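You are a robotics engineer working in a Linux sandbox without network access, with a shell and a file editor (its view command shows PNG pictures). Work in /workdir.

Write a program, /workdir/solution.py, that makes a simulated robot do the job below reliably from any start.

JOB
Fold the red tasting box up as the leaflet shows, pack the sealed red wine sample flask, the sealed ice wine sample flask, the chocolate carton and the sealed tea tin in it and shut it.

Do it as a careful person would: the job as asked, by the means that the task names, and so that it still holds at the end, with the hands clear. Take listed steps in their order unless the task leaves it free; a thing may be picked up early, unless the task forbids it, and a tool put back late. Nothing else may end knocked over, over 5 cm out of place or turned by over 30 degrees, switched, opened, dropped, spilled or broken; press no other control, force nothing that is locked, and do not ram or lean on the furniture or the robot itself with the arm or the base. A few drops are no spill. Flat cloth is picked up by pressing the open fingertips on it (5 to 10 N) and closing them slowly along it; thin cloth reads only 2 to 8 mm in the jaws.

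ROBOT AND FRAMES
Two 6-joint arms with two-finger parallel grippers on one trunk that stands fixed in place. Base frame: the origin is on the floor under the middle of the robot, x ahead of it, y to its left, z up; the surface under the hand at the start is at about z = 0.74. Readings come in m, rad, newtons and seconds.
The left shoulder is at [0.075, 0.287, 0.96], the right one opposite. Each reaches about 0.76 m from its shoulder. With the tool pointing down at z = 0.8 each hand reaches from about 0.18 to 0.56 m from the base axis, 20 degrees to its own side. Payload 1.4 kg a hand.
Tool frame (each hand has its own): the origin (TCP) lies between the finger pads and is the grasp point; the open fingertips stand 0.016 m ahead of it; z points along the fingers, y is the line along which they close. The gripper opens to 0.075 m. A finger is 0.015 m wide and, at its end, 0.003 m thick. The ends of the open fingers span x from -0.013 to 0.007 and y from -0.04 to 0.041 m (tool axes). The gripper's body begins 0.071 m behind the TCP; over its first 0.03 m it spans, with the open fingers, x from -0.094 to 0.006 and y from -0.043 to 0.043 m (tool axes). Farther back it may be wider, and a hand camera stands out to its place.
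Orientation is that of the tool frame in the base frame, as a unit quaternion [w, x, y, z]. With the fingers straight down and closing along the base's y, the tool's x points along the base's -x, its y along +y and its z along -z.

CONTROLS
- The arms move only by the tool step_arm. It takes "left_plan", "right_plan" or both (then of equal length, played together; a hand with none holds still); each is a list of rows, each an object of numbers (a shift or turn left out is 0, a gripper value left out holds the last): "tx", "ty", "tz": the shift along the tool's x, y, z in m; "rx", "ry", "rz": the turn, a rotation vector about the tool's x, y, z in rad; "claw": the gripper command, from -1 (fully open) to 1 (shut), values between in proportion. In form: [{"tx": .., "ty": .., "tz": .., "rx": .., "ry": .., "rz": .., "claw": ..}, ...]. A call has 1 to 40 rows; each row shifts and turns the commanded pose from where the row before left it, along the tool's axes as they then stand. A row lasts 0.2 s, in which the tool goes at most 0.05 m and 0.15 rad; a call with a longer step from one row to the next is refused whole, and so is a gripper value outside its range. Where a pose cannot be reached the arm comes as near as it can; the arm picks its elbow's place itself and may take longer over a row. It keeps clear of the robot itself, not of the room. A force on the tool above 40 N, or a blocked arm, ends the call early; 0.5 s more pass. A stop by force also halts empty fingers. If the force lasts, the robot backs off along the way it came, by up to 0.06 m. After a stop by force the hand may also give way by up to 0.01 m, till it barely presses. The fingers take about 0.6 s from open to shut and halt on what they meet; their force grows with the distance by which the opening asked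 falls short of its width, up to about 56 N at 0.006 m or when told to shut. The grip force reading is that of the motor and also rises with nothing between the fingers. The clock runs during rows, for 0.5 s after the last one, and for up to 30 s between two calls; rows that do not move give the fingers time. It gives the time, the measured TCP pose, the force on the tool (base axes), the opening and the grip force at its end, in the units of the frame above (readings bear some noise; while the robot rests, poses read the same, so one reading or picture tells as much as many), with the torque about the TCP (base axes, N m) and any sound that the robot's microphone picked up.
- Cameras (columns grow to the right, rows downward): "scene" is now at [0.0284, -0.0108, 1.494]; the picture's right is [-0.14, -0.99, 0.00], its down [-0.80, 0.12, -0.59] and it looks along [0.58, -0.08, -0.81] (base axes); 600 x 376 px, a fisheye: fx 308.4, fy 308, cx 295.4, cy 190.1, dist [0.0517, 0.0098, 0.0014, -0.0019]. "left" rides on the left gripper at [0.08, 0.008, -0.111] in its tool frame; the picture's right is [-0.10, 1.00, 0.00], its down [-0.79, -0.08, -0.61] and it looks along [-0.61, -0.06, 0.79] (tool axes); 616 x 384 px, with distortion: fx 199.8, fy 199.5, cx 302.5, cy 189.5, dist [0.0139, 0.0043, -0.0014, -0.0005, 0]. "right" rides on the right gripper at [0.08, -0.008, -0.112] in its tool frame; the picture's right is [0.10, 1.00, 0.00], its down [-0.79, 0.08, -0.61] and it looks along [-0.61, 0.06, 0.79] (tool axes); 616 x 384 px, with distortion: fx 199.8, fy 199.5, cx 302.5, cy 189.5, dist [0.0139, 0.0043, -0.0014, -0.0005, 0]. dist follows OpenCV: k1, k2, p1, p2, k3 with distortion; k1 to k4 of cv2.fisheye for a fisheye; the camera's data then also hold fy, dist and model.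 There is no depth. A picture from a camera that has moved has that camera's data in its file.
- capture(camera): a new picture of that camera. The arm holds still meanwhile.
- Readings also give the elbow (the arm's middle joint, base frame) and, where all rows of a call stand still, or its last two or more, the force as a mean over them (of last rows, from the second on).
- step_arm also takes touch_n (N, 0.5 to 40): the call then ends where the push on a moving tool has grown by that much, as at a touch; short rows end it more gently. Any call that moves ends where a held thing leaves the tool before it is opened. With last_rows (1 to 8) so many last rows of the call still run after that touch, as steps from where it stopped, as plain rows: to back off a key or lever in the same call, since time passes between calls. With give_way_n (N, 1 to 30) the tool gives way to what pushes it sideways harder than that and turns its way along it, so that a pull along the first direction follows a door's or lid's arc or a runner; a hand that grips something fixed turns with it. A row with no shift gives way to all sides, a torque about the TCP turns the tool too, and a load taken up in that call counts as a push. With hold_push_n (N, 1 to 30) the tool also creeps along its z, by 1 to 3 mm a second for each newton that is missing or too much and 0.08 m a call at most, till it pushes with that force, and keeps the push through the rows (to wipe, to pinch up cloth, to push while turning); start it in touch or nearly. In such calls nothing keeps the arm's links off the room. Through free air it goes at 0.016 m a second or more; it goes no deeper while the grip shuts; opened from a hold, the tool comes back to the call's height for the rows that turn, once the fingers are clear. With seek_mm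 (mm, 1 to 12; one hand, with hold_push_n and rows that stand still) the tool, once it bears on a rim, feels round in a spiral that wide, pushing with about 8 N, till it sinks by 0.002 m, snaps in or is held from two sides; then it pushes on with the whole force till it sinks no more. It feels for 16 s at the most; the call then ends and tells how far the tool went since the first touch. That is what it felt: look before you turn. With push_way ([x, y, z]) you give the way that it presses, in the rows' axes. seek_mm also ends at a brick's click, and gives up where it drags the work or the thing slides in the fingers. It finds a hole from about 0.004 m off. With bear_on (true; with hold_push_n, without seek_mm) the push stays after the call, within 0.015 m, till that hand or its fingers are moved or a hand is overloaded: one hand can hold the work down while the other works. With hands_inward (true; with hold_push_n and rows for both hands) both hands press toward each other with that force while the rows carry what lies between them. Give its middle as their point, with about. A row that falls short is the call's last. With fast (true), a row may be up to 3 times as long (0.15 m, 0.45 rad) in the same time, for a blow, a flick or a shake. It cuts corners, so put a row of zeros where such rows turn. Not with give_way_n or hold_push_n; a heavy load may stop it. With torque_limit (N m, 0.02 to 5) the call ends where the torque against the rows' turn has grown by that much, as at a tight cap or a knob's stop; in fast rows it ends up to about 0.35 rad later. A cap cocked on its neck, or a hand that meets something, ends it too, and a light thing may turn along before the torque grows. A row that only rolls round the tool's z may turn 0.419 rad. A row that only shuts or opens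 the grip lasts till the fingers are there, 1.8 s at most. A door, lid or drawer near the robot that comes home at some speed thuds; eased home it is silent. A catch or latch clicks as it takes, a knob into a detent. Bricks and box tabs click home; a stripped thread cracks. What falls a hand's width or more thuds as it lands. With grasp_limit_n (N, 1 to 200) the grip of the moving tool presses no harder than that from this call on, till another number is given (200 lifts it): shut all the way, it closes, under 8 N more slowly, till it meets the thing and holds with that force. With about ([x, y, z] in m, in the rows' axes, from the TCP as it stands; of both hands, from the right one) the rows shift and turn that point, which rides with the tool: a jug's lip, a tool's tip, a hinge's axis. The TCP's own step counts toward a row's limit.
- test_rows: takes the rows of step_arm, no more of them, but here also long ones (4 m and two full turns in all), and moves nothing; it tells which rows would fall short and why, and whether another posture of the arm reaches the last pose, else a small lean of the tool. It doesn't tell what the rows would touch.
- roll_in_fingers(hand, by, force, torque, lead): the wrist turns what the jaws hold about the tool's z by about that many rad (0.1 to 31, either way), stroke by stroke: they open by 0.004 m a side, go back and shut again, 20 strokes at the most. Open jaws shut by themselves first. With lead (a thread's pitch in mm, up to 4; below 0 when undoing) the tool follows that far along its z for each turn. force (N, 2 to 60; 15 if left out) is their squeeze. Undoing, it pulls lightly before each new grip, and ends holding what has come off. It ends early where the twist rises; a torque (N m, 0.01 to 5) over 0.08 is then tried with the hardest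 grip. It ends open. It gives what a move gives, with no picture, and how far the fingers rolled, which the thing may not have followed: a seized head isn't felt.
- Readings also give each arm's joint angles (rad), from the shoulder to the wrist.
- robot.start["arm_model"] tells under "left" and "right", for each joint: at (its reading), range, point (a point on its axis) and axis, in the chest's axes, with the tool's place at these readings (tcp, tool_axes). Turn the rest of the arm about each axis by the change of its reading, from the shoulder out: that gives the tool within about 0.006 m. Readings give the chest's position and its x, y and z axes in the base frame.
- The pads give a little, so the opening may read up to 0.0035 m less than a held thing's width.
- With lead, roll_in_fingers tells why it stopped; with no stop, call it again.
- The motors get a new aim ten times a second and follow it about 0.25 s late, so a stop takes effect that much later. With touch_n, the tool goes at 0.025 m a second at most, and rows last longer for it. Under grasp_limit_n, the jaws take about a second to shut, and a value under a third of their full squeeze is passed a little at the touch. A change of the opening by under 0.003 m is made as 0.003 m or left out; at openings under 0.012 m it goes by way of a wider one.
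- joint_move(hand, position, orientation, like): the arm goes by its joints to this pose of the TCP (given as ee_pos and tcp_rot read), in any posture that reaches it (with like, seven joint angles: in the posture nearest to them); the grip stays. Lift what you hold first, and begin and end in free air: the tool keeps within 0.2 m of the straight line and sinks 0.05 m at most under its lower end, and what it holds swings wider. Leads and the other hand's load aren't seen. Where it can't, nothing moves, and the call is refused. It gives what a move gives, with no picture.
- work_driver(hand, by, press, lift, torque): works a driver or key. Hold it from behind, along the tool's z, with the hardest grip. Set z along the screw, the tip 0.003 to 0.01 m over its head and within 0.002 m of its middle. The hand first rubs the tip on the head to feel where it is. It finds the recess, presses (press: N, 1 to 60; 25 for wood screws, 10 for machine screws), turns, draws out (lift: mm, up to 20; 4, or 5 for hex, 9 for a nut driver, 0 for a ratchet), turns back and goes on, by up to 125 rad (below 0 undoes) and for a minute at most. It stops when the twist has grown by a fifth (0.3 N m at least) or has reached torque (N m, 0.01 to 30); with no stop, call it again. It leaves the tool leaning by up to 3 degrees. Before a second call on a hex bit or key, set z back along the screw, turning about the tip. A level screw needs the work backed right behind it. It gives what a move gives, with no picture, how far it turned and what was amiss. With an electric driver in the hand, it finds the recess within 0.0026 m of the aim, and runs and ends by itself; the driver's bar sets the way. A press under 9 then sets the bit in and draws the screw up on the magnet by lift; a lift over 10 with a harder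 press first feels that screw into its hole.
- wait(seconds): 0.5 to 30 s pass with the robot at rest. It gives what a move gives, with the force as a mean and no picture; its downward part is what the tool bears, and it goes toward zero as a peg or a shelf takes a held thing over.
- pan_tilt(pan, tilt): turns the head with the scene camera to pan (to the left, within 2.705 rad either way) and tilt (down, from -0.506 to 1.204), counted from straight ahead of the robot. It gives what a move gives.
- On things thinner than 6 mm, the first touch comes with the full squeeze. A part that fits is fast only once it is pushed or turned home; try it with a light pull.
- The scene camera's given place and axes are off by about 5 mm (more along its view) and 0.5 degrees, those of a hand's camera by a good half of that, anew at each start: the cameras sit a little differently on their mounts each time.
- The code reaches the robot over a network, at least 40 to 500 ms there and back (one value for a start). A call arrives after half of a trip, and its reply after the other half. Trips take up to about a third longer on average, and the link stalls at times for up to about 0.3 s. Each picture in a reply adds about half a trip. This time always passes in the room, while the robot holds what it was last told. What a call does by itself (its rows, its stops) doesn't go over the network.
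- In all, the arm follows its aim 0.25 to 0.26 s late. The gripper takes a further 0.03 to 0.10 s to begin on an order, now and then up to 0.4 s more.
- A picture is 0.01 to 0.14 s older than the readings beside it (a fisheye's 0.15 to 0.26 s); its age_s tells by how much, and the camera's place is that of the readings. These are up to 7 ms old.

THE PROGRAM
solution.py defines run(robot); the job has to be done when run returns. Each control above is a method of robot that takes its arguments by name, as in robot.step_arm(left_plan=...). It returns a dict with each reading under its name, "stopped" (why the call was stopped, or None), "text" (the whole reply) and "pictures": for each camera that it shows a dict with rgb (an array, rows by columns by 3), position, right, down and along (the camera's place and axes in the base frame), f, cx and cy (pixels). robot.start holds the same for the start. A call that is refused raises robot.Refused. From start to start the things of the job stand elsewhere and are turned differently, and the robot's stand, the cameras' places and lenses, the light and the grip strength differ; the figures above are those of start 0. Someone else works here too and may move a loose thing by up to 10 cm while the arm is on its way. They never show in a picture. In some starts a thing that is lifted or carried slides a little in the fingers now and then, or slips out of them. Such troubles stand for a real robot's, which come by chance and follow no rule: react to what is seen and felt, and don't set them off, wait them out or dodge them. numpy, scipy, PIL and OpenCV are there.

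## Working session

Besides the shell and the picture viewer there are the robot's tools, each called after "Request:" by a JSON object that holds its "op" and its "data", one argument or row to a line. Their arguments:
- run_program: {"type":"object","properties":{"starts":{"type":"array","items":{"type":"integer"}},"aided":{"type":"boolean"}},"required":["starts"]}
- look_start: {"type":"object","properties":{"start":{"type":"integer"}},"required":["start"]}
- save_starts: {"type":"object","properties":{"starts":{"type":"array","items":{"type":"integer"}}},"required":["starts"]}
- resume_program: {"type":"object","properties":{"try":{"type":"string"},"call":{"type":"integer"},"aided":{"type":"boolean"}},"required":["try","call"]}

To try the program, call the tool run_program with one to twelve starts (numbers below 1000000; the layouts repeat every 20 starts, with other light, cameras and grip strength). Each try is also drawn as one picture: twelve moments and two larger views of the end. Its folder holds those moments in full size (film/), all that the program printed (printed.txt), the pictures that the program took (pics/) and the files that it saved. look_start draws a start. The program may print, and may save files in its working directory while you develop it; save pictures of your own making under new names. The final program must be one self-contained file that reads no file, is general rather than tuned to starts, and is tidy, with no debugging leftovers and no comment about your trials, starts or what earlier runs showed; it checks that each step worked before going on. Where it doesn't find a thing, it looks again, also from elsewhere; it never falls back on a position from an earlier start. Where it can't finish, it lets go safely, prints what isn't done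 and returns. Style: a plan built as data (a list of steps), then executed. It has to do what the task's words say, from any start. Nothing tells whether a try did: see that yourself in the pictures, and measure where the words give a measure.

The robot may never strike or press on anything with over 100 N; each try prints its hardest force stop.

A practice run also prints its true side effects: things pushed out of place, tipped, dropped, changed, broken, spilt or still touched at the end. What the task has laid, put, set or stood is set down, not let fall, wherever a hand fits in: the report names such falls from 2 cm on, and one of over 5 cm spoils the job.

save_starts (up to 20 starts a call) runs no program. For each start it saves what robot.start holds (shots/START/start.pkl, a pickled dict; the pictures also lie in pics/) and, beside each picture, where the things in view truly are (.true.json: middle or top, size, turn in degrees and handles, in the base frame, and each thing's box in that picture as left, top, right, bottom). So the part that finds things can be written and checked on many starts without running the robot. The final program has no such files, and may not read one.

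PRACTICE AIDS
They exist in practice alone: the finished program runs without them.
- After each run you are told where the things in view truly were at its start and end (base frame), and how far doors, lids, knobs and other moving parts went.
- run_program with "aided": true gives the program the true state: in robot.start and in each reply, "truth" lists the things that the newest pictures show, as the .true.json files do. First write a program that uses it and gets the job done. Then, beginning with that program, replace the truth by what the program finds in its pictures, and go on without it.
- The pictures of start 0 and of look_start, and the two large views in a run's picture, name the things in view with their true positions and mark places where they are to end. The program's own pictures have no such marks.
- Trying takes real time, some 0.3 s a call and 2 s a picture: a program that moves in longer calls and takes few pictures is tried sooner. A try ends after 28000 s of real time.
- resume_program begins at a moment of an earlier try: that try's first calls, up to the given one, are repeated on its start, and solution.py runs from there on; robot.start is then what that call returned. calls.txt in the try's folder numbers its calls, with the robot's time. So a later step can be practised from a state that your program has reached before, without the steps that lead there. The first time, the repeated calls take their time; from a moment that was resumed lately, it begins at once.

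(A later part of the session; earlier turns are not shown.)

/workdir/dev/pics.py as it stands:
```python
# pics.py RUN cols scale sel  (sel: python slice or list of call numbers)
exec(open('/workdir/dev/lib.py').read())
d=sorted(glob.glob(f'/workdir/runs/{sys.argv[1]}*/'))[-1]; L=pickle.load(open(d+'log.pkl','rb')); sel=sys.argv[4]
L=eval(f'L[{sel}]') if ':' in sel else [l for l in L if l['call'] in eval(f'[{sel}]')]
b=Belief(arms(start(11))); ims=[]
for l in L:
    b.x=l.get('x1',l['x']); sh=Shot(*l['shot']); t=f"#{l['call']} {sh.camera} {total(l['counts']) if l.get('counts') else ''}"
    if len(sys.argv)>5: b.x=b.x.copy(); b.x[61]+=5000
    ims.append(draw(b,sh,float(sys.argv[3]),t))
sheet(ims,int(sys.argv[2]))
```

```bash
cd /workdir && d=$(ls -d runs/* | tail -1); echo $d; sed -E 's/ (FW|IW|LFE|RFE|LS|RS|LBE|RBE)=[0-9]+//g' $d/out.txt | cut -c1-200; python3 dev/pics.py $(basename $d) 3 0.6 -6:; tail -2 $d/calls.txt
```

```text
runs/022_start8
#146 both l 27,105,33 e 2,0,1 F 0,-1,1 w24 r 23,-105,31 e -2,0,-1 F 0,0,1 w23 | WT=88 B392,22,741,-5,0
#147 both l -108,106,42 e 4,1,0 F 2,1,2 w1 r -109,-101,42 e 3,4,0 F 3,0,3 w1 | BW=84 WT=79 B252,37,805,-6,84
#150 both l -20,104,69 e 1,1,-2 F 1,1,-2 w20 r -24,-104,68 e -2,0,-3 F 0,0,-1 w20 | BW=35 WT=79 B349,27,741,-5,0
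#152 [back wall] t=301 est BW=35 WT=90 B346,27,-6 | true BW=35 WT=79 B349,27,741,-5,0
left wing 108 (45, 42) 146 35
#154 fold_lid_flap r -28,-96,48 e -3,0,-3 F -1,-1,9 w0 | BW=35 WT=79 B349,27,741,-5,0
#157 fold_lid_flap l 176,123,71 e 1,2,0 F 6,2,0 w36 | BW=35 WT=79 B349,27,741,-5,0
#159 fold_lid_flap l 92,84,120 e -1,1,2 F -2,3,1 w1 | BW=50 L=34 LW=145 WT=80 B350,27,741,-5,0
#161 fold_lid_flap l 83,105,119 e 1,0,2 F 0,0,2 w1 | L=40 LW=85 WT=80 B350,28,741,-5,0
#162 fold_lid_flap l 95,108,145 e 1,0,-2 F 1,-1,0 w24 | BW=40 L=19 LW=85 WT=80 B350,28,741,-5,0
#164 [left wing] t=330 est BW=38 L=21 LW=81 WT=91 B348,26,-5 | true L=19 LW=85 WT=80 B350,28,741,-5,0
right wing 130 (45, 42) 142 10
#166 fold_lid_flap l -28,96,52 e -3,0,1 F -1,-1,10 w0 | BW=34 L=17 LW=85 WT=80 B347,23,741,-5,0
#167 look right FAILED
#169 fold_lid_flap r 146,-128,93 e -2,-3,-6 F 0,0,0 w36 | BW=34 L=17 LW=85 WT=80 B347,23,741,-5,0
#171 fold_lid_flap r 91,-83,118 e 0,0,1 F -3,-3,0 w1 | BW=54 L=32 LW=85 RW=142 T=-2 WT=80 B349,23,742,-4,0
#173 fold_lid_flap r 84,-105,117 e 1,0,-1 F 0,1,2 w1 | L=36 LW=85 RW=86 WT=80 B351,23,742,-3,0
#174 fold_lid_flap r 110,-112,152 e 1,-2,-4 F -3,-2,-1 w24 | BW=39 L=17 LW=85 RW=83 WT=80 B351,23,741,-3,0
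#176 [right wing] t=360 est BW=39 L=17 LW=83 RW=79 WT=91 B350,24,-4 | true L=17 RW=83 WT=80 B351,23,741,-3,0
#177 main r 63,-109,199 e 3,1,-1 F 1,1,-1 w21 | BW=39 LW=85 RW=83 WT=80 B351,23,741,-3,0
tuck 140 (45, 15) 110 30
#179 fold_lid_flap l -25,97,52 e 0,1,1 F -3,0,11 w0 | L=17 LW=85 RW=83 WT=80 B350,25,741,-3,0
#181 fold_lid_flap r 190,-61,149 e 0,-1,1 F 0,0,1 w36 | L=17 LW=85 RW=83 WT=80 B350,25,741,-3,0
#183 fold_lid_flap r 143,-60,144 e 4,0,-2 F -1,-2,1 w1 | L=24 RW=83 T=109 WT=80 B351,25,742,-3,1
#185 fold_lid_flap r 151,-61,160 e 2,-1,-3 F -1,-2,0 w1 | L=21 LW=85 RW=83 T=64 WT=80 B351,25,743,-3,1
far 66
#186 fold_lid_flap r 34,-62,170 e 11,-2,13 F 0,-2,4 w1 | L=44 LW=85 RW=83 T=62 WT=80 B348,26,741,-5,0
#188 fold_lid_flap r 65,-85,192 e 3,4,1 F 3,1,-1 w24 | L=22 LW=85 RW=83 T=63 WT=80 B348,26,741,-5,0
#190 [tuck] t=395 est BW=41 L=21 LW=83 RW=82 T=64 WT=91 B346,26,-5 | true L=22 LW=85 RW=83 T=63 WT=80 B348,26,741,-5,0
191 396.0 s capture
192 396.7 s capture
```

View /workdir/view/a.jpg

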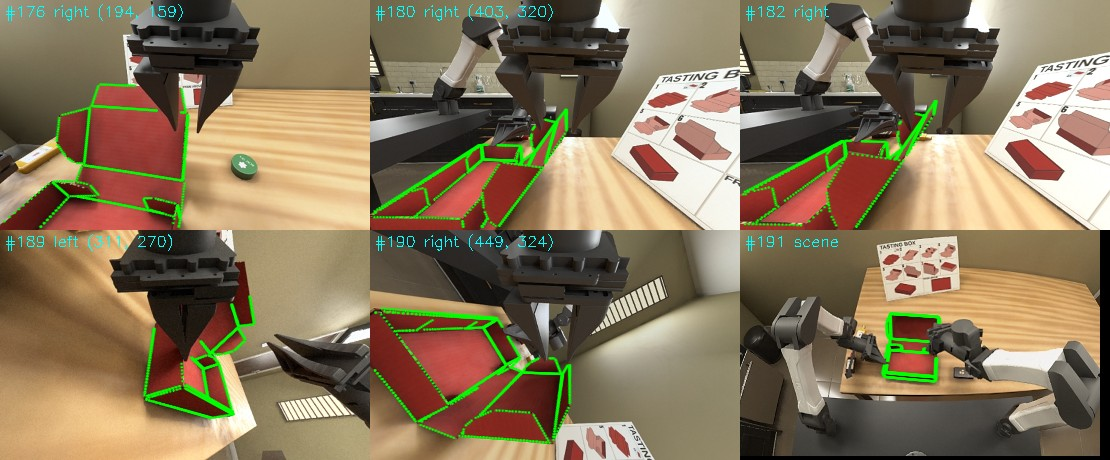

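```bash
cd /workdir; ls; ls src dev runs; wc -l src/* dev/*
```

```text
dev
old
pics
runs
shots
solution.py
src
start0
view
dev:
dry.py
e5.py
harness.py
last.sh
lay.py
lib.py
mk.py
mont.py
pics.py
prim.py
t.py
t2.py

runs:
002_start1
003_start3
004_start3
005_start11
006_start11
007_start11
008_start11
009_start11
010_start11
011_start11
012_start11
013_start12
013_start16
013_start7
013_start8
014_start8
015_start8
016_start8
017_start8
018_start8
019_start8
020_start8
021_start8
022_start8

src:
a_math.py
b_arm.py
c_box.py
d_see.py
e_rig.py
f_steps.py
g_fold.py
h_lid.py
   74 src/a_math.py
  115 src/b_arm.py
  118 src/c_box.py
  258 src/d_see.py
  172 src/e_rig.py
   34 src/f_steps.py
  245 src/g_fold.py
   56 src/h_lid.py
   33 dev/dry.py
    8 dev/e5.py
   54 dev/harness.py
    1 dev/last.sh
   11 dev/lay.py
   24 dev/lib.py
    6 dev/mk.py
   10 dev/mont.py
   10 dev/pics.py
   35 dev/prim.py
   23 dev/t.py
   15 dev/t2.py
 1302 total
```

```bash
cd /workdir; cat src/a_math.py src/b_arm.py src/c_box.py
```

```text
"""Fold the red tasting box, pack the four samples in it and shut it.

Lengths are in mm, forces in N and angles in degrees, except for joint angles and rotation vectors (rad).
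The box frame has its origin on the table under the middle of the box's floor, u toward the lid, v to the left.
"""
from collections import namedtuple

import cv2
import numpy as np
from scipy.spatial.distance import cdist
from scipy.spatial.transform import Rotation

HANDS = ('left', 'right')
SIGN = {'left': 1, 'right': -1}
OTHER = {'left': 'right', 'right': 'left'}
TABLE = 740.0
U, V, UP = np.eye(3)
MIRROR = np.diag([1.0, -1.0, 1.0])


class Failed(Exception):
    """A step that cannot be done."""


class OutOfReach(Failed):
    """A path that the arms cannot follow."""


def vec(*values):
    return np.array(values, float)


def norm(a):
    return float(np.linalg.norm(a))


def cos(degrees):
    return np.cos(np.radians(degrees))


def sin(degrees):
    return np.sin(np.radians(degrees))


def bearing(x, y):
    return np.degrees(np.arctan2(y, x))


def matrix(rotvec):
    return cv2.Rodrigues(np.array(rotvec, float))[0]


def rotvec(R):
    return Rotation.from_matrix(R).as_rotvec()


def turn(axis, degrees):
    return matrix(np.radians(degrees) * np.asarray(axis))


def down(yaw=0, pitch=0, roll=0):
    """Tool axes. At zero the fingers point down, with the camera toward the robot; a negative pitch leans the
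    hand toward its camera, a negative roll to the camera's left."""
    return turn(UP, yaw) @ turn(V, pitch) @ turn(U, roll) @ np.diag([-1.0, 1.0, -1.0])


def mirrored(hand, a):
    """A point or tool axes, given for the left hand, for this hand."""
    a = np.array(a, float)
    if hand == 'left':
        return a
    return MIRROR @ a @ MIRROR if a.ndim == 2 else MIRROR @ a


# ---------------------------------------------------------------- the arms

JOINTS = [0, 1, 3, 4, 5, 6]
TIP = 16.0
OPEN = 75.0
SHELF_X, SHELF_Z = 168, 865
STIFFNESS = 1000 * vec(75, 70, 75, 12, 11, 10)
# Spread of the errors of an arm: joint zeros, base shift and turn, sag, backlash, camera shift and turn.
ARM_SPREAD = np.repeat([0.02, 0.05, 6, 0.015, 0.003, 0.01, 0.005, 2, 0.004], [3, 3, 3, 3, 2, 2, 2, 3, 3])


def finger_balls():
    balls = []
    for back, radius in ((3, 2), (9, 2.5), (16, 3.2), (24, 4.4), (33, 6), (44, 9), (56, 12.5), (68, 14)):
        width = 12.5 + 0.85 * back + 1.4 * max(0, back - 50)
        for x in np.linspace(6 - radius, 6 - width + radius, int(width / (1.6 * radius + 1)) + 1):
            balls.append((x, radius, -back, radius))
    return np.array(balls)


FINGER = finger_balls()
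PALM = np.array([(x, y, -91, 14) for x in (-6, -31, -57, -82) for y in (-34, -11, 11, 34)]
                + [(-44, 0, -back, 30) for back in (120, 145, 170, 190)] + [(-82, 0, -115, 18)]
                + [(x, 0, -134, 7) for x in range(-10, 80, 12)] + [(88, 0, -135, 20)], float)


def clearance(a, b):
    """The gap between two sets of balls."""
    return (cdist(a[:, :3], b[:, :3]) - a[:, 3:] - b[:, 3]).min()


def shelf_clearance(balls):
    return (np.hypot(*np.maximum(balls[:, [0, 2]] - [SHELF_X, SHELF_Z], 0).T) - balls[:, 3]).min()


class Arm:
    """Kinematics of one arm, up to the point between its fingertips."""

    def __init__(self, model, chest):
        self.zero = np.array(model['at'])[JOINTS]
        self.limits = np.array(model['range'])[JOINTS]
        self.points = 1000 * (np.array(model['point'])[JOINTS] + chest)
        axes = np.array(model['axis'])[JOINTS]
        self.axes = axes / np.linalg.norm(axes, axis=1)[:, None]
        self.tool = Rotation.from_matrix(np.array(model['tool_axes']).T).as_matrix()
        self.tip = 1000 * (np.array(model['tcp']) + chest) + TIP * self.tool[:, 2]

    def pose(self, q):
        """The tip, the tool axes, and a point on and the direction of each joint's axis."""
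        R, shift, points, axes = np.eye(3), np.zeros(3), [], []
        for point, axis, angle in zip(self.points, self.axes, q - self.zero):
            points.append(R @ point + shift)
            axes.append(R @ axis)
            step = matrix(axis * angle)
            shift = shift + R @ (point - step @ point)
            R = R @ step
        return R @ self.tip + shift, R @ self.tool, np.array(points), np.array(axes)

    def jacobian(self, q):
        tip, R, points, axes = self.pose(q)
        return tip, R, np.vstack([np.cross(axes, tip - points).T, axes.T])

    def solve(self, tip, R, q):
        """The joint angles near q for this pose, and by how much they miss it."""
        for _ in range(40):
            at, axes, J = self.jacobian(q)
            miss = np.r_[tip - at, 200 * rotvec(R @ axes.T)]
            if norm(miss) < 0.02:
                break
            J[3:] *= 200
            step = J.T @ np.linalg.solve(J @ J.T + 10 * np.eye(6), miss)
            q = q + step * min(1, 0.4 / np.abs(step).max())
        return q, norm(miss)

    def posture(self, tip, R):
        """The joint angles for a pose with the elbow up and the wrist not flipped."""
        q = vec(0.6, 0.6, 1.7, 0.7, 1.57, 0)
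        q[5] = np.radians(bearing(*(self.pose(q)[1].T @ R[:, 0])[:2])) * np.sign(self.axes[5] @ self.tool[:, 2])
        q = self.solve(tip, R, q)[0]
        q[5] = (q[5] + np.pi) % (2 * np.pi) - np.pi
        return q

    def room(self, q):
        """How far the joints are from their stops."""
        return min((q - self.limits[:, 0]).min(), (self.limits[:, 1] - q).min())

    def error_effects(self, q):
        """The pose as read, and the shift and turn at the tip that each error of ARM_SPREAD brings."""
        tip, R, points, axes = self.pose(q)
        J = np.vstack([np.cross(axes, tip - points).T, axes.T])
        load = np.zeros(6)
        for mass, middle, last in ((1.4, points[1:3].mean(0), 1), (1.0, points[2:4].mean(0), 2),
                                   (0.8, points[4], 3), (0.7, points[5] + 40 * R[:, 2], 5)):
            load[:last + 1] -= 0.0098 * mass * np.cross(axes, middle - points)[:last + 1, 2]
        eye, nil = np.eye(3), np.zeros((3, 3))
        base = np.block([[eye, np.cross(eye, tip - points[0]).T], [nil, eye]])
        mount = np.block([[R, np.cross(R.T, R @ vec(-80, 0, 127)).T], [nil, R]])
        return tip, R, np.hstack([J, base, (J * load)[:, 1:5], (J * np.tanh(load / 0.05))[:, 3:5], mount])

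    def balls(self, q, width):
        """Balls (x, y, z, radius) that fill the fingers, the hand and the arm."""
        tip, R, points, axes = self.pose(q)
        finger = FINGER + [0, width / 2, 0, 0]
        hand = np.vstack([finger, finger * [1, -1, 1, 1], PALM])
        hand[:, :3] = hand[:, :3] @ R.T + tip
        wrist = points[5] - 35.3 * R[:, 2]
        out = (points[4] - wrist) / norm(points[4] - wrist)
        elbow = points[2] + np.cross(points[3] - points[2], axes[2]) * 0.2
        links = [(wrist + out * d, 33) for d in (45, 75)] + [((wrist + points[3]) / 2 + out * 35, 30)]
        links += [(points[3] + axes[3] * d, 36) for d in (-15, 15)] + [(points[2], 55)]
        links += [(elbow + (points[3] - elbow) * t, 34) for t in np.linspace(0.1, 0.9, 7)]
        links += [(points[1] + (points[2] - points[1]) * t, 40) for t in np.linspace(0, 0.8, 6)]
        return np.vstack([hand, [np.r_[middle, radius] for middle, radius in links]])


# ---------------------------------------------------------------- the box

CARD = 1.6
# A panel of the flat blank: what it hangs on, a point of its crease, the way out from the crease, its outline
# (which begins and ends at that crease) and those sides of the outline where further panels hang on it.
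Panel = namedtuple('Panel', 'parent hinge out outline creases')


def blank():
    def both(half):
        return half + [(u, -v) for u, v in half[::-1]]

    panels = {
        'floor': (None, (0, 0), (1, 0), both([(-65, 106), (65, 106)]), (0, 1, 2)),
        'front wall': ('floor', (-65, 0), (-1, 0), both([(-65, 106), (-117, 106)]), (1,)),
        'wall top': ('front wall', (-117, 0), (-1, 0), both([(-117, 104), (-121, 104)]), (1,)),
        'inner wall': ('wall top', (-121, 0), (-1, 0), both([(-121, 103.6), (-171.5, 100.8), (-171.5, 76),
                                                             (-173.5, 75), (-173.5, 41), (-171.5, 40)]), ()),
        'back wall': ('floor', (65, 0), (1, 0), both([(65, 106), (117, 106)]), (1,)),
        'lid': ('back wall', (117, 0), (1, 0), both([(117, 102), (238.2, 102)]), (0, 1, 2)),
        'tuck': ('lid', (238.2, 0), (1, 0), both([(238.2, 98.1), (283.2, 86)]), ())}
    for side, s in SIGN.items():
        for name, parent, hinge, out, outline, creases in (
                ('side', 'floor', (0, 106), (0, 1), [(-62.5, 106), (-62.5, 157.2), (62.5, 157.2), (62.5, 106)], (0, 2)),
                ('front ear', side + ' side', (-62.5, 130), (-1, 0),
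                 [(-62.5, 157.2), (-102, 156.2), (-121.7, 146.3), (-121.7, 108), (-62.5, 108)], ()),
                ('back ear', side + ' side', (62.5, 130), (1, 0),
                 [(62.5, 157.2), (99.8, 156.1), (119.3, 146.1), (119.3, 108), (62.5, 108)], ()),
                ('wing', 'lid', (170, 102), (0, 1),
                 [(120.9, 102), (127.3, 118.2), (142.7, 132.1), (170.2, 147.1), (216.3, 147), (234.1, 102)], ())):
            panels[f'{side} {name}'] = (parent, vec(1, s) * hinge, vec(1, s) * out, vec(1, s) * outline, creases)
    return {name: Panel(parent, vec(*hinge, 0), vec(*out, 0), np.pad(np.array(outline, float), ((0, 0), (0, 1))), creases)
            for name, (parent, hinge, out, outline, creases) in panels.items()}


PANELS = blank()
CREASES = list(PANELS)[1:]


def placed(angles):
    """For each panel, the turn and shift that take it from the flat blank to its place in the box frame."""
    places = {'floor': (np.eye(3), UP * CARD / 2)}
    for name in CREASES:
        panel = PANELS[name]
        R, shift = places[panel.parent]
        fold = turn(np.cross(panel.out, UP), angles.get(name, 0))
        places[name] = (R @ fold, shift + R @ (panel.hinge - fold @ panel.hinge))
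    return places


def lineage(name):
    """The creases between a panel and the floor."""
    return [name] + lineage(PANELS[name].parent) if name in CREASES else []


def bounds(outline):
    """Outward normals and offsets of the sides of an outline's convex hull."""
    hull = cv2.convexHull(outline[:, :2].astype(np.float32))[:, 0].astype(float)
    along = np.roll(hull, -1, 0) - hull
    normals = np.c_[along[:, 1], -along[:, 0]] / np.linalg.norm(along, axis=1)[:, None]
    return normals, (hull * normals).sum(1)


BOUNDS = {name: bounds(panel.outline) for name, panel in PANELS.items()}


def beyond(name, points):
    """How far points, given as on the flat blank, lie outside a panel's outline."""
    normals, offsets = BOUNDS[name]
    return (points[:, :2] @ normals.T - offsets).max(1)


def card_clearance(angles, balls):
    """The gap between the card and some balls."""
    gaps = []
    for name, (R, shift) in placed(angles).items():
        flat = (balls[:, :3] - shift) @ R
        gaps.append(np.hypot(np.maximum(beyond(name, flat), 0), flat[:, 2]) - balls[:, 3])
    return np.min(gaps)


def rim_samples(spacing=4):
    """Points along the panels' outlines: panel, place, outward direction and whether the card is cut there."""
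    samples = []
    for index, panel in enumerate(PANELS.values()):
        ends = np.roll(panel.outline, -1, 0)
        sense = np.sign(np.cross(panel.outline, ends)[:, 2].sum())
        for side, (a, b) in enumerate(zip(panel.outline, ends)):
            count = int(norm(b - a) / spacing - 0.5)
            cut = side not in panel.creases and side < len(ends) - 1
            samples += [(index, a + (b - a) * (k + 1) / (count + 1), sense * np.cross(b - a, UP) / norm(b - a), cut)
                        for k in range(count)]
    return [np.array(column) for column in zip(*samples)]


def face_samples(spacing=14):
    """Points spread over the panels: panel and place."""
    grid = np.mgrid[-175:290:spacing, -154:160:spacing, 0:1].reshape(3, -1).T.astype(float)
    inside = [grid[beyond(name, grid) < 0] for name in PANELS]
    return np.repeat(np.arange(len(inside)), [len(part) for part in inside]), np.vstack(inside)


RIM_PANEL, RIM, RIM_OUT, RIM_CUT = rim_samples()
FACE_PANEL, FACE = face_samples()
MOVED_BY = np.array([[crease in lineage(name) for crease in CREASES] for name in PANELS])


def first_hit(places, eye, targets):
    """Where rays from the eye first meet the card, in parts of the way to their targets (infinite if never)."""
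    first = np.full(len(targets), np.inf)
    for name, (R, shift) in places.items():
        start, rays = (eye - shift) @ R, (targets - eye) @ R
        part = -start[2] / np.where(np.abs(rays[:, 2]) < 1e-9, 1e-9, rays[:, 2])
        hit = (part > 0) & (beyond(name, start + part[:, None] * rays) < 0.5)
        first = np.where(hit, np.minimum(first, part), first)
    return first
```

```bash
cd /workdir; cat src/d_see.py
```

```text
# ---------------------------------------------------------------- seeing the box

class View:
    """A picture with its camera's place and axes in the box frame."""

    def __init__(self, picture, eye, axes, box):
        self.picture, self.eye, self.axes, self.box = picture, eye, axes, box

    def project(self, points):
        lens, k = self.picture, self.picture['dist']
        x, y, z = np.moveaxis((points - self.eye) @ self.axes, -1, 0)
        if lens['model'] == 'fisheye':
            r = np.hypot(x, y) + 1e-9
            angle = np.arctan2(r, z)
            scale = angle * np.polyval([k[3], k[2], k[1], k[0], 1], angle ** 2) / r
            x, y = x * scale, y * scale
        else:
            z = np.maximum(z, 0.3 * np.hypot(x, y) + 1e-6)
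            a, b = x / z, y / z
            r2 = a * a + b * b
            scale = np.polyval([k[4], k[1], k[0], 1], r2)
            x = a * scale + 2 * k[2] * a * b + k[3] * (r2 + 2 * a * a)
            y = b * scale + k[2] * (r2 + 2 * b * b) + 2 * k[3] * a * b
        return np.stack([lens['f'] * x + lens['cx'], lens['fy'] * y + lens['cy']], -1)

    def shows(self, points, balls):
        """Which points are in the picture, and neither behind the robot's shelf nor behind these balls."""
        height, width = self.picture['rgb'].shape[:2]
        pixels = self.project(points)
        shown = (pixels > 4).all(-1) & (pixels < [width - 5, height - 5]).all(-1)
        rays = points - self.eye
        reach = np.linalg.norm(rays, axis=-1)
        origin, axes = self.box
        to_shelf = vec(SHELF_X + 10, 0, SHELF_Z) - origin - axes @ self.eye
        if to_shelf[0] > 0:
            shown &= rays @ (np.cross(to_shelf, V) @ axes) > 0
        for middle, radius in zip(balls[:, :3] - self.eye, 1.15 * balls[:, 3] + 2):
            along = rays @ middle / reach
            shown &= (middle @ middle - along ** 2 > radius ** 2) | (along < 0) | (middle @ middle < 45 ** 2)
        return shown


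def sample(image, pixels):
    flat = np.clip(pixels, -10, 2000).astype(np.float32)
    return cv2.remap(image, flat[..., 0], flat[..., 1], cv2.INTER_LINEAR, borderMode=cv2.BORDER_REPLICATE)


def redness(rgb):
    """Grows with the share of red card in a pixel; wood, cut edges and the robot give next to none."""
    return np.maximum(rgb[..., 0] - 1.3 * rgb[..., 1], 0)


def is_card(rgb):
    red, green, blue = np.moveaxis(rgb, -1, 0)
    return (green < 0.56 * red) & (green - blue < 0.3 * (red - blue)) & (red > 35)


def find_edges(rgb, pixels, normals, against_card, radius):
    """Look along the normals for the end of the red card, or for its cut edge where more card lies behind it.
    Gives where one was found and how far out."""
    steps = np.arange(-radius - 2.5, radius + 2.6, 0.5)
    colours = sample(rgb, pixels[:, None] + steps[:, None] * normals[:, None])
    red, card = redness(colours), is_card(colours)
    inner, outer = card[:, :-10], card[:, 10:]
    fall = red[:, 4:-6] - red[:, 6:-4]
    dip = np.minimum(red[:, 1:-9], red[:, 9:-1]) - red[:, 5:-5]
    strength = np.maximum(np.where(against_card[:, None], dip, fall), 0)
    score = strength * (inner & (outer == against_card[:, None])) / (red[:, :-10] + 20)
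    rows, best = np.arange(len(pixels)), score.argmax(1)
    near = np.clip(best[:, None] + np.arange(-3, 4), 0, score.shape[1] - 1)
    weights = strength[rows[:, None], near] + 1e-6
    return score[rows, best] > 0.12, (steps[5:-5][near] * weights).sum(1) / weights.sum(1)


class Belief:
    """A Kalman filter over the errors of arms and cameras, the box's place and the angles of its creases."""

    ERRORS = {'left': slice(0, 24), 'right': slice(24, 48), 'scene': slice(48, 54)}
    JITTER, PLACE, ANGLES = slice(54, 60), slice(60, 63), slice(63, None)

    def __init__(self, arms):
        self.arms = arms
        spread = np.r_[ARM_SPREAD, ARM_SPREAD, [6] * 3, [0.01] * 3, np.ones(9), [0.3] * len(CREASES)]
        self.x, self.P = np.zeros(len(spread)), np.diag(spread ** 2)

    def assume(self, part, value, spread):
        """Start anew on a part of the state."""
        index = np.atleast_1d(np.arange(len(self.x))[part])
        self.x[index] = value
        self.P[index, :] = self.P[:, index] = 0
        self.P[index, index] = np.square(spread)

    def expect(self, crease, angle, spread=5):
        self.assume(self.ANGLES.start + CREASES.index(crease), angle, spread)

    def loosen(self, shift):
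        """The box may have slid by about this much."""
        self.assume(self.PLACE, self.x[self.PLACE].copy(), [shift, shift, shift / 2])

    @property
    def angles(self):
        return dict(zip(CREASES, self.x[self.ANGLES]))

    @property
    def box(self):
        """Origin and axes of the box frame."""
        x, y, yaw = self.x[self.PLACE]
        return vec(x, y, TABLE), turn(UP, yaw)

    def error(self, hand, q):
        """The pose as read, and the shift and turn from there to the true one."""
        tip, R, effects = self.arms[hand].error_effects(q)
        twist = effects[:, :18] @ self.x[self.ERRORS[hand]][:18]
        return tip, R, twist[:3], matrix(twist[3:])

    def tool(self, hand, q):
        """The true tip and tool axes."""
        tip, R, shift, twist = self.error(hand, q)
        return tip + shift, twist @ R

    def balls(self, hand, q, width):
        tip, _, shift, twist = self.error(hand, q)
        balls = self.arms[hand].balls(q, width)
        balls[:, :3] = (balls[:, :3] - tip) @ twist.T + tip + shift
        return balls

    def joints(self, hand, tip, R, q):
        """The joint readings near q at which the tool truly has this pose, and by how much they miss it."""
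        for _ in range(2):
            shift, twist = self.error(hand, q)[2:]
            q, miss = self.arms[hand].solve(tip - shift, twist.T @ R, q)
        return q, miss

    def in_box(self, points):
        """Points or balls of the base frame, in the box frame."""
        origin, axes = self.box
        points = np.array(points, float)
        points[..., :3] = (points[..., :3] - origin) @ axes
        return points

    def view(self, shot):
        """The shot as a View, and how its camera shifts and turns in the box frame with the state."""
        picture, camera = shot.picture, shot.camera
        eye = 1000 * np.array(picture['position'])
        pivot, _, effects = self.arms[camera].error_effects(shot.q[camera]) if camera in HANDS else (eye, 0, np.eye(6))
        H = np.zeros((6, len(self.x)))
        H[:, self.ERRORS[camera]], H[:, self.JITTER] = effects, np.eye(6)
        twist = H @ self.x
        lever = matrix(twist[3:]) @ (eye - pivot)
        origin, axes = self.box
        eye = pivot + twist[:3] + lever - origin
        H[:3] += np.cross(H[3:].T, lever).T
        H[:, self.PLACE] = -np.c_[np.eye(6)[:, :2], np.radians(np.r_[np.cross(UP, eye), UP])]
        camera_axes = np.array([picture[k] for k in ('right', 'down', 'along')]).T
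        view = View(picture, eye @ axes, axes.T @ matrix(twist[3:]) @ camera_axes, self.box)
        return view, np.vstack([axes.T @ H[:3], axes.T @ H[3:]])

    def match(self, shot, radius):
        """Compare the rims that should show with the picture. Gives their panels, which were found, how many
        pixels off, and how they move in the picture with the state."""
        view, H = self.view(shot)
        places = placed(self.angles)
        turns, shifts = (np.array(column)[RIM_PANEL] for column in zip(*places.values()))
        points, out = np.einsum('nij,nj->ni', turns, RIM) + shifts, np.einsum('nij,nj->ni', turns, RIM_OUT)
        face, reach = turns[:, :, 2], np.linalg.norm(points - view.eye, axis=1)
        rays = (points - view.eye) / reach[:, None]
        facing = (rays * face).sum(1)
        across = np.cross(np.cross(face, out), rays) * np.sign(facing)[:, None]
        across /= np.linalg.norm(across, axis=1)[:, None] + 1e-9
        pixel = (reach / view.picture['f'])[:, None]
        behind = [np.isfinite(first_hit(places, view.eye, points + across * (1 + n * pixel))) for n in (2, 5)]
        edge_shows = RIM_CUT & (-(rays * out).sum(1) * CARD > 0.4 * pixel[:, 0])
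        use = (first_hit(places, view.eye, points) > 1 - 2 / reach) & (np.abs(facing) * 45 > 4 * pixel[:, 0])
        use &= (behind[0] == behind[1]) & (~behind[0] | (edge_shows & (points[:, 2] > 8)))
        use[use] = view.shows(points[use], self.in_box(shot.balls(self)))
        if not use.any():
            return RIM_PANEL[use], use[use], np.zeros(0), np.zeros((0, len(self.x)))
        points = (points - face * (np.sign(facing) * ~behind[0] * CARD / 2)[:, None])[use]
        pixels = view.project(points)
        slopes = np.stack([view.project(points + 0.1 * axis) - pixels for axis in np.eye(3)], -1) / 0.1
        normals = np.einsum('nij,nj->ni', slopes, np.cross(face, out)[use]) @ [[0, 1], [-1, 0]]
        normals *= (np.sign(np.einsum('ni,nij,nj->n', normals, slopes, across[use]))
                    / np.linalg.norm(normals, axis=1))[:, None]
        found, off = find_edges(shot.rgb, pixels, normals, behind[0][use], radius)
        gain = np.einsum('ni,nij->nj', normals, slopes)
        J = -np.c_[gain, np.cross(points - view.eye, gain)] @ H
        for k, name in enumerate(CREASES):
            R, shift = places[name]
            swing = np.cross(R @ np.cross(PANELS[name].out, UP), points - R @ PANELS[name].hinge - shift)
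            J[:, self.ANGLES.start + k] = np.radians((gain * swing).sum(1)) * MOVED_BY[RIM_PANEL[use], k]
        return RIM_PANEL[use], found, off, J

    def fit(self, shot, radius, guess):
        """Correct the state by a shot. Gives, for each panel, how many rim points should show and how many do."""
        self.assume(self.JITTER, 0, [0.5] * 3 + [0.003 if shot.camera in HANDS else 0.0005] * 3)
        before, prior, self.x = self.x, np.linalg.inv(self.P), guess
        while True:
            panels, found, off, J = self.match(shot, round(radius))
            step = np.zeros(len(before))
            for scale in (radius / 2, radius / 4, radius / 6, radius / 6):
                weighted = J.T * (found / (1 + ((off - J @ step) / scale) ** 2))
                information = prior + weighted @ J
                step = np.linalg.solve(information, weighted @ off + prior @ (before - self.x))
            self.x = self.x + step
            if radius <= 3:
                break
            radius *= 0.65
        P = np.linalg.inv(information)
        self.P = (P + P.T) / 2
        agree = found & (np.abs(off - J @ step) < 1.3)
        return {name: (int((panels == k).sum()), int(agree[panels == k].sum())) for k, name in enumerate(PANELS)}

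    def update(self, shot, radius, tries=8):
        """Fit a shot, from several first guesses if need be. A poor fit changes nothing and gives None."""
        x, P, best = self.x, self.P, (0, None)
        for guess in [x, *np.random.default_rng(0).multivariate_normal(x, P, tries - 1)]:
            self.x, self.P = x.copy(), P.copy()
            counts = self.fit(shot, radius, guess)
            expected, seen = np.sum(list(counts.values()), 0)
            if seen / (expected + 10) > best[0]:
                best = (seen / (expected + 10), counts, self.x, self.P)
            if best[0] > 0.85:
                break
        counts, self.x, self.P = best[1:] if best[0] > 0.55 else (None, x, P)
        return counts

    def search(self, shot, span, turns):
        """Move the box to where it covers the most red and the least else, within span and over these turns."""
        view, cell = self.view(shot)[0], 4
        half = 420 // cell
        ticks = cell * np.arange(-half - span // cell, half + span // cell + 1)
        ground = np.stack(np.meshgrid(ticks, ticks, [0.0], indexing='ij'), -1)[:, :, 0]
        red = np.where(is_card(sample(shot.rgb, view.project(ground))), 1, -1)
        red = cv2.blur((red * view.shows(ground, self.in_box(shot.balls(self)))).astype(np.float32), (3, 3))
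        axes, shifts = (np.array(column)[FACE_PANEL] for column in zip(*placed(self.angles).values()))
        best = (-np.inf,)
        for yaw in turns:
            rays = (np.einsum('nij,nj->ni', axes, FACE) + shifts) @ turn(UP, yaw).T - view.eye
            cells = np.round((view.eye - rays * view.eye[2] / rays[:, 2:])[:, :2] / cell).astype(int) + half
            shape = np.zeros((2 * half + 1,) * 2, np.float32)
            shape[tuple(np.clip(cells, 0, 2 * half).T)] = 1
            _, score, _, (column, row) = cv2.minMaxLoc(cv2.matchTemplate(red, shape / shape.sum(), cv2.TM_CCORR))
            best = max(best, (score, row - span // cell, column - span // cell, yaw))
        self.x[self.PLACE] += self.box[1] @ vec(best[1] * cell, best[2] * cell, best[3])
        self.loosen(10)


class Shot:
    """A picture with the joint readings and grip widths of its moment."""

    def __init__(self, camera, picture, q, widths):
        self.camera, self.picture, self.q, self.widths = camera, picture, q, widths
        self.rgb = picture['rgb'].astype(np.float32)

    def balls(self, belief):
        return np.vstack([belief.balls(hand, self.q[hand], self.widths[hand]) for hand in HANDS])
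```

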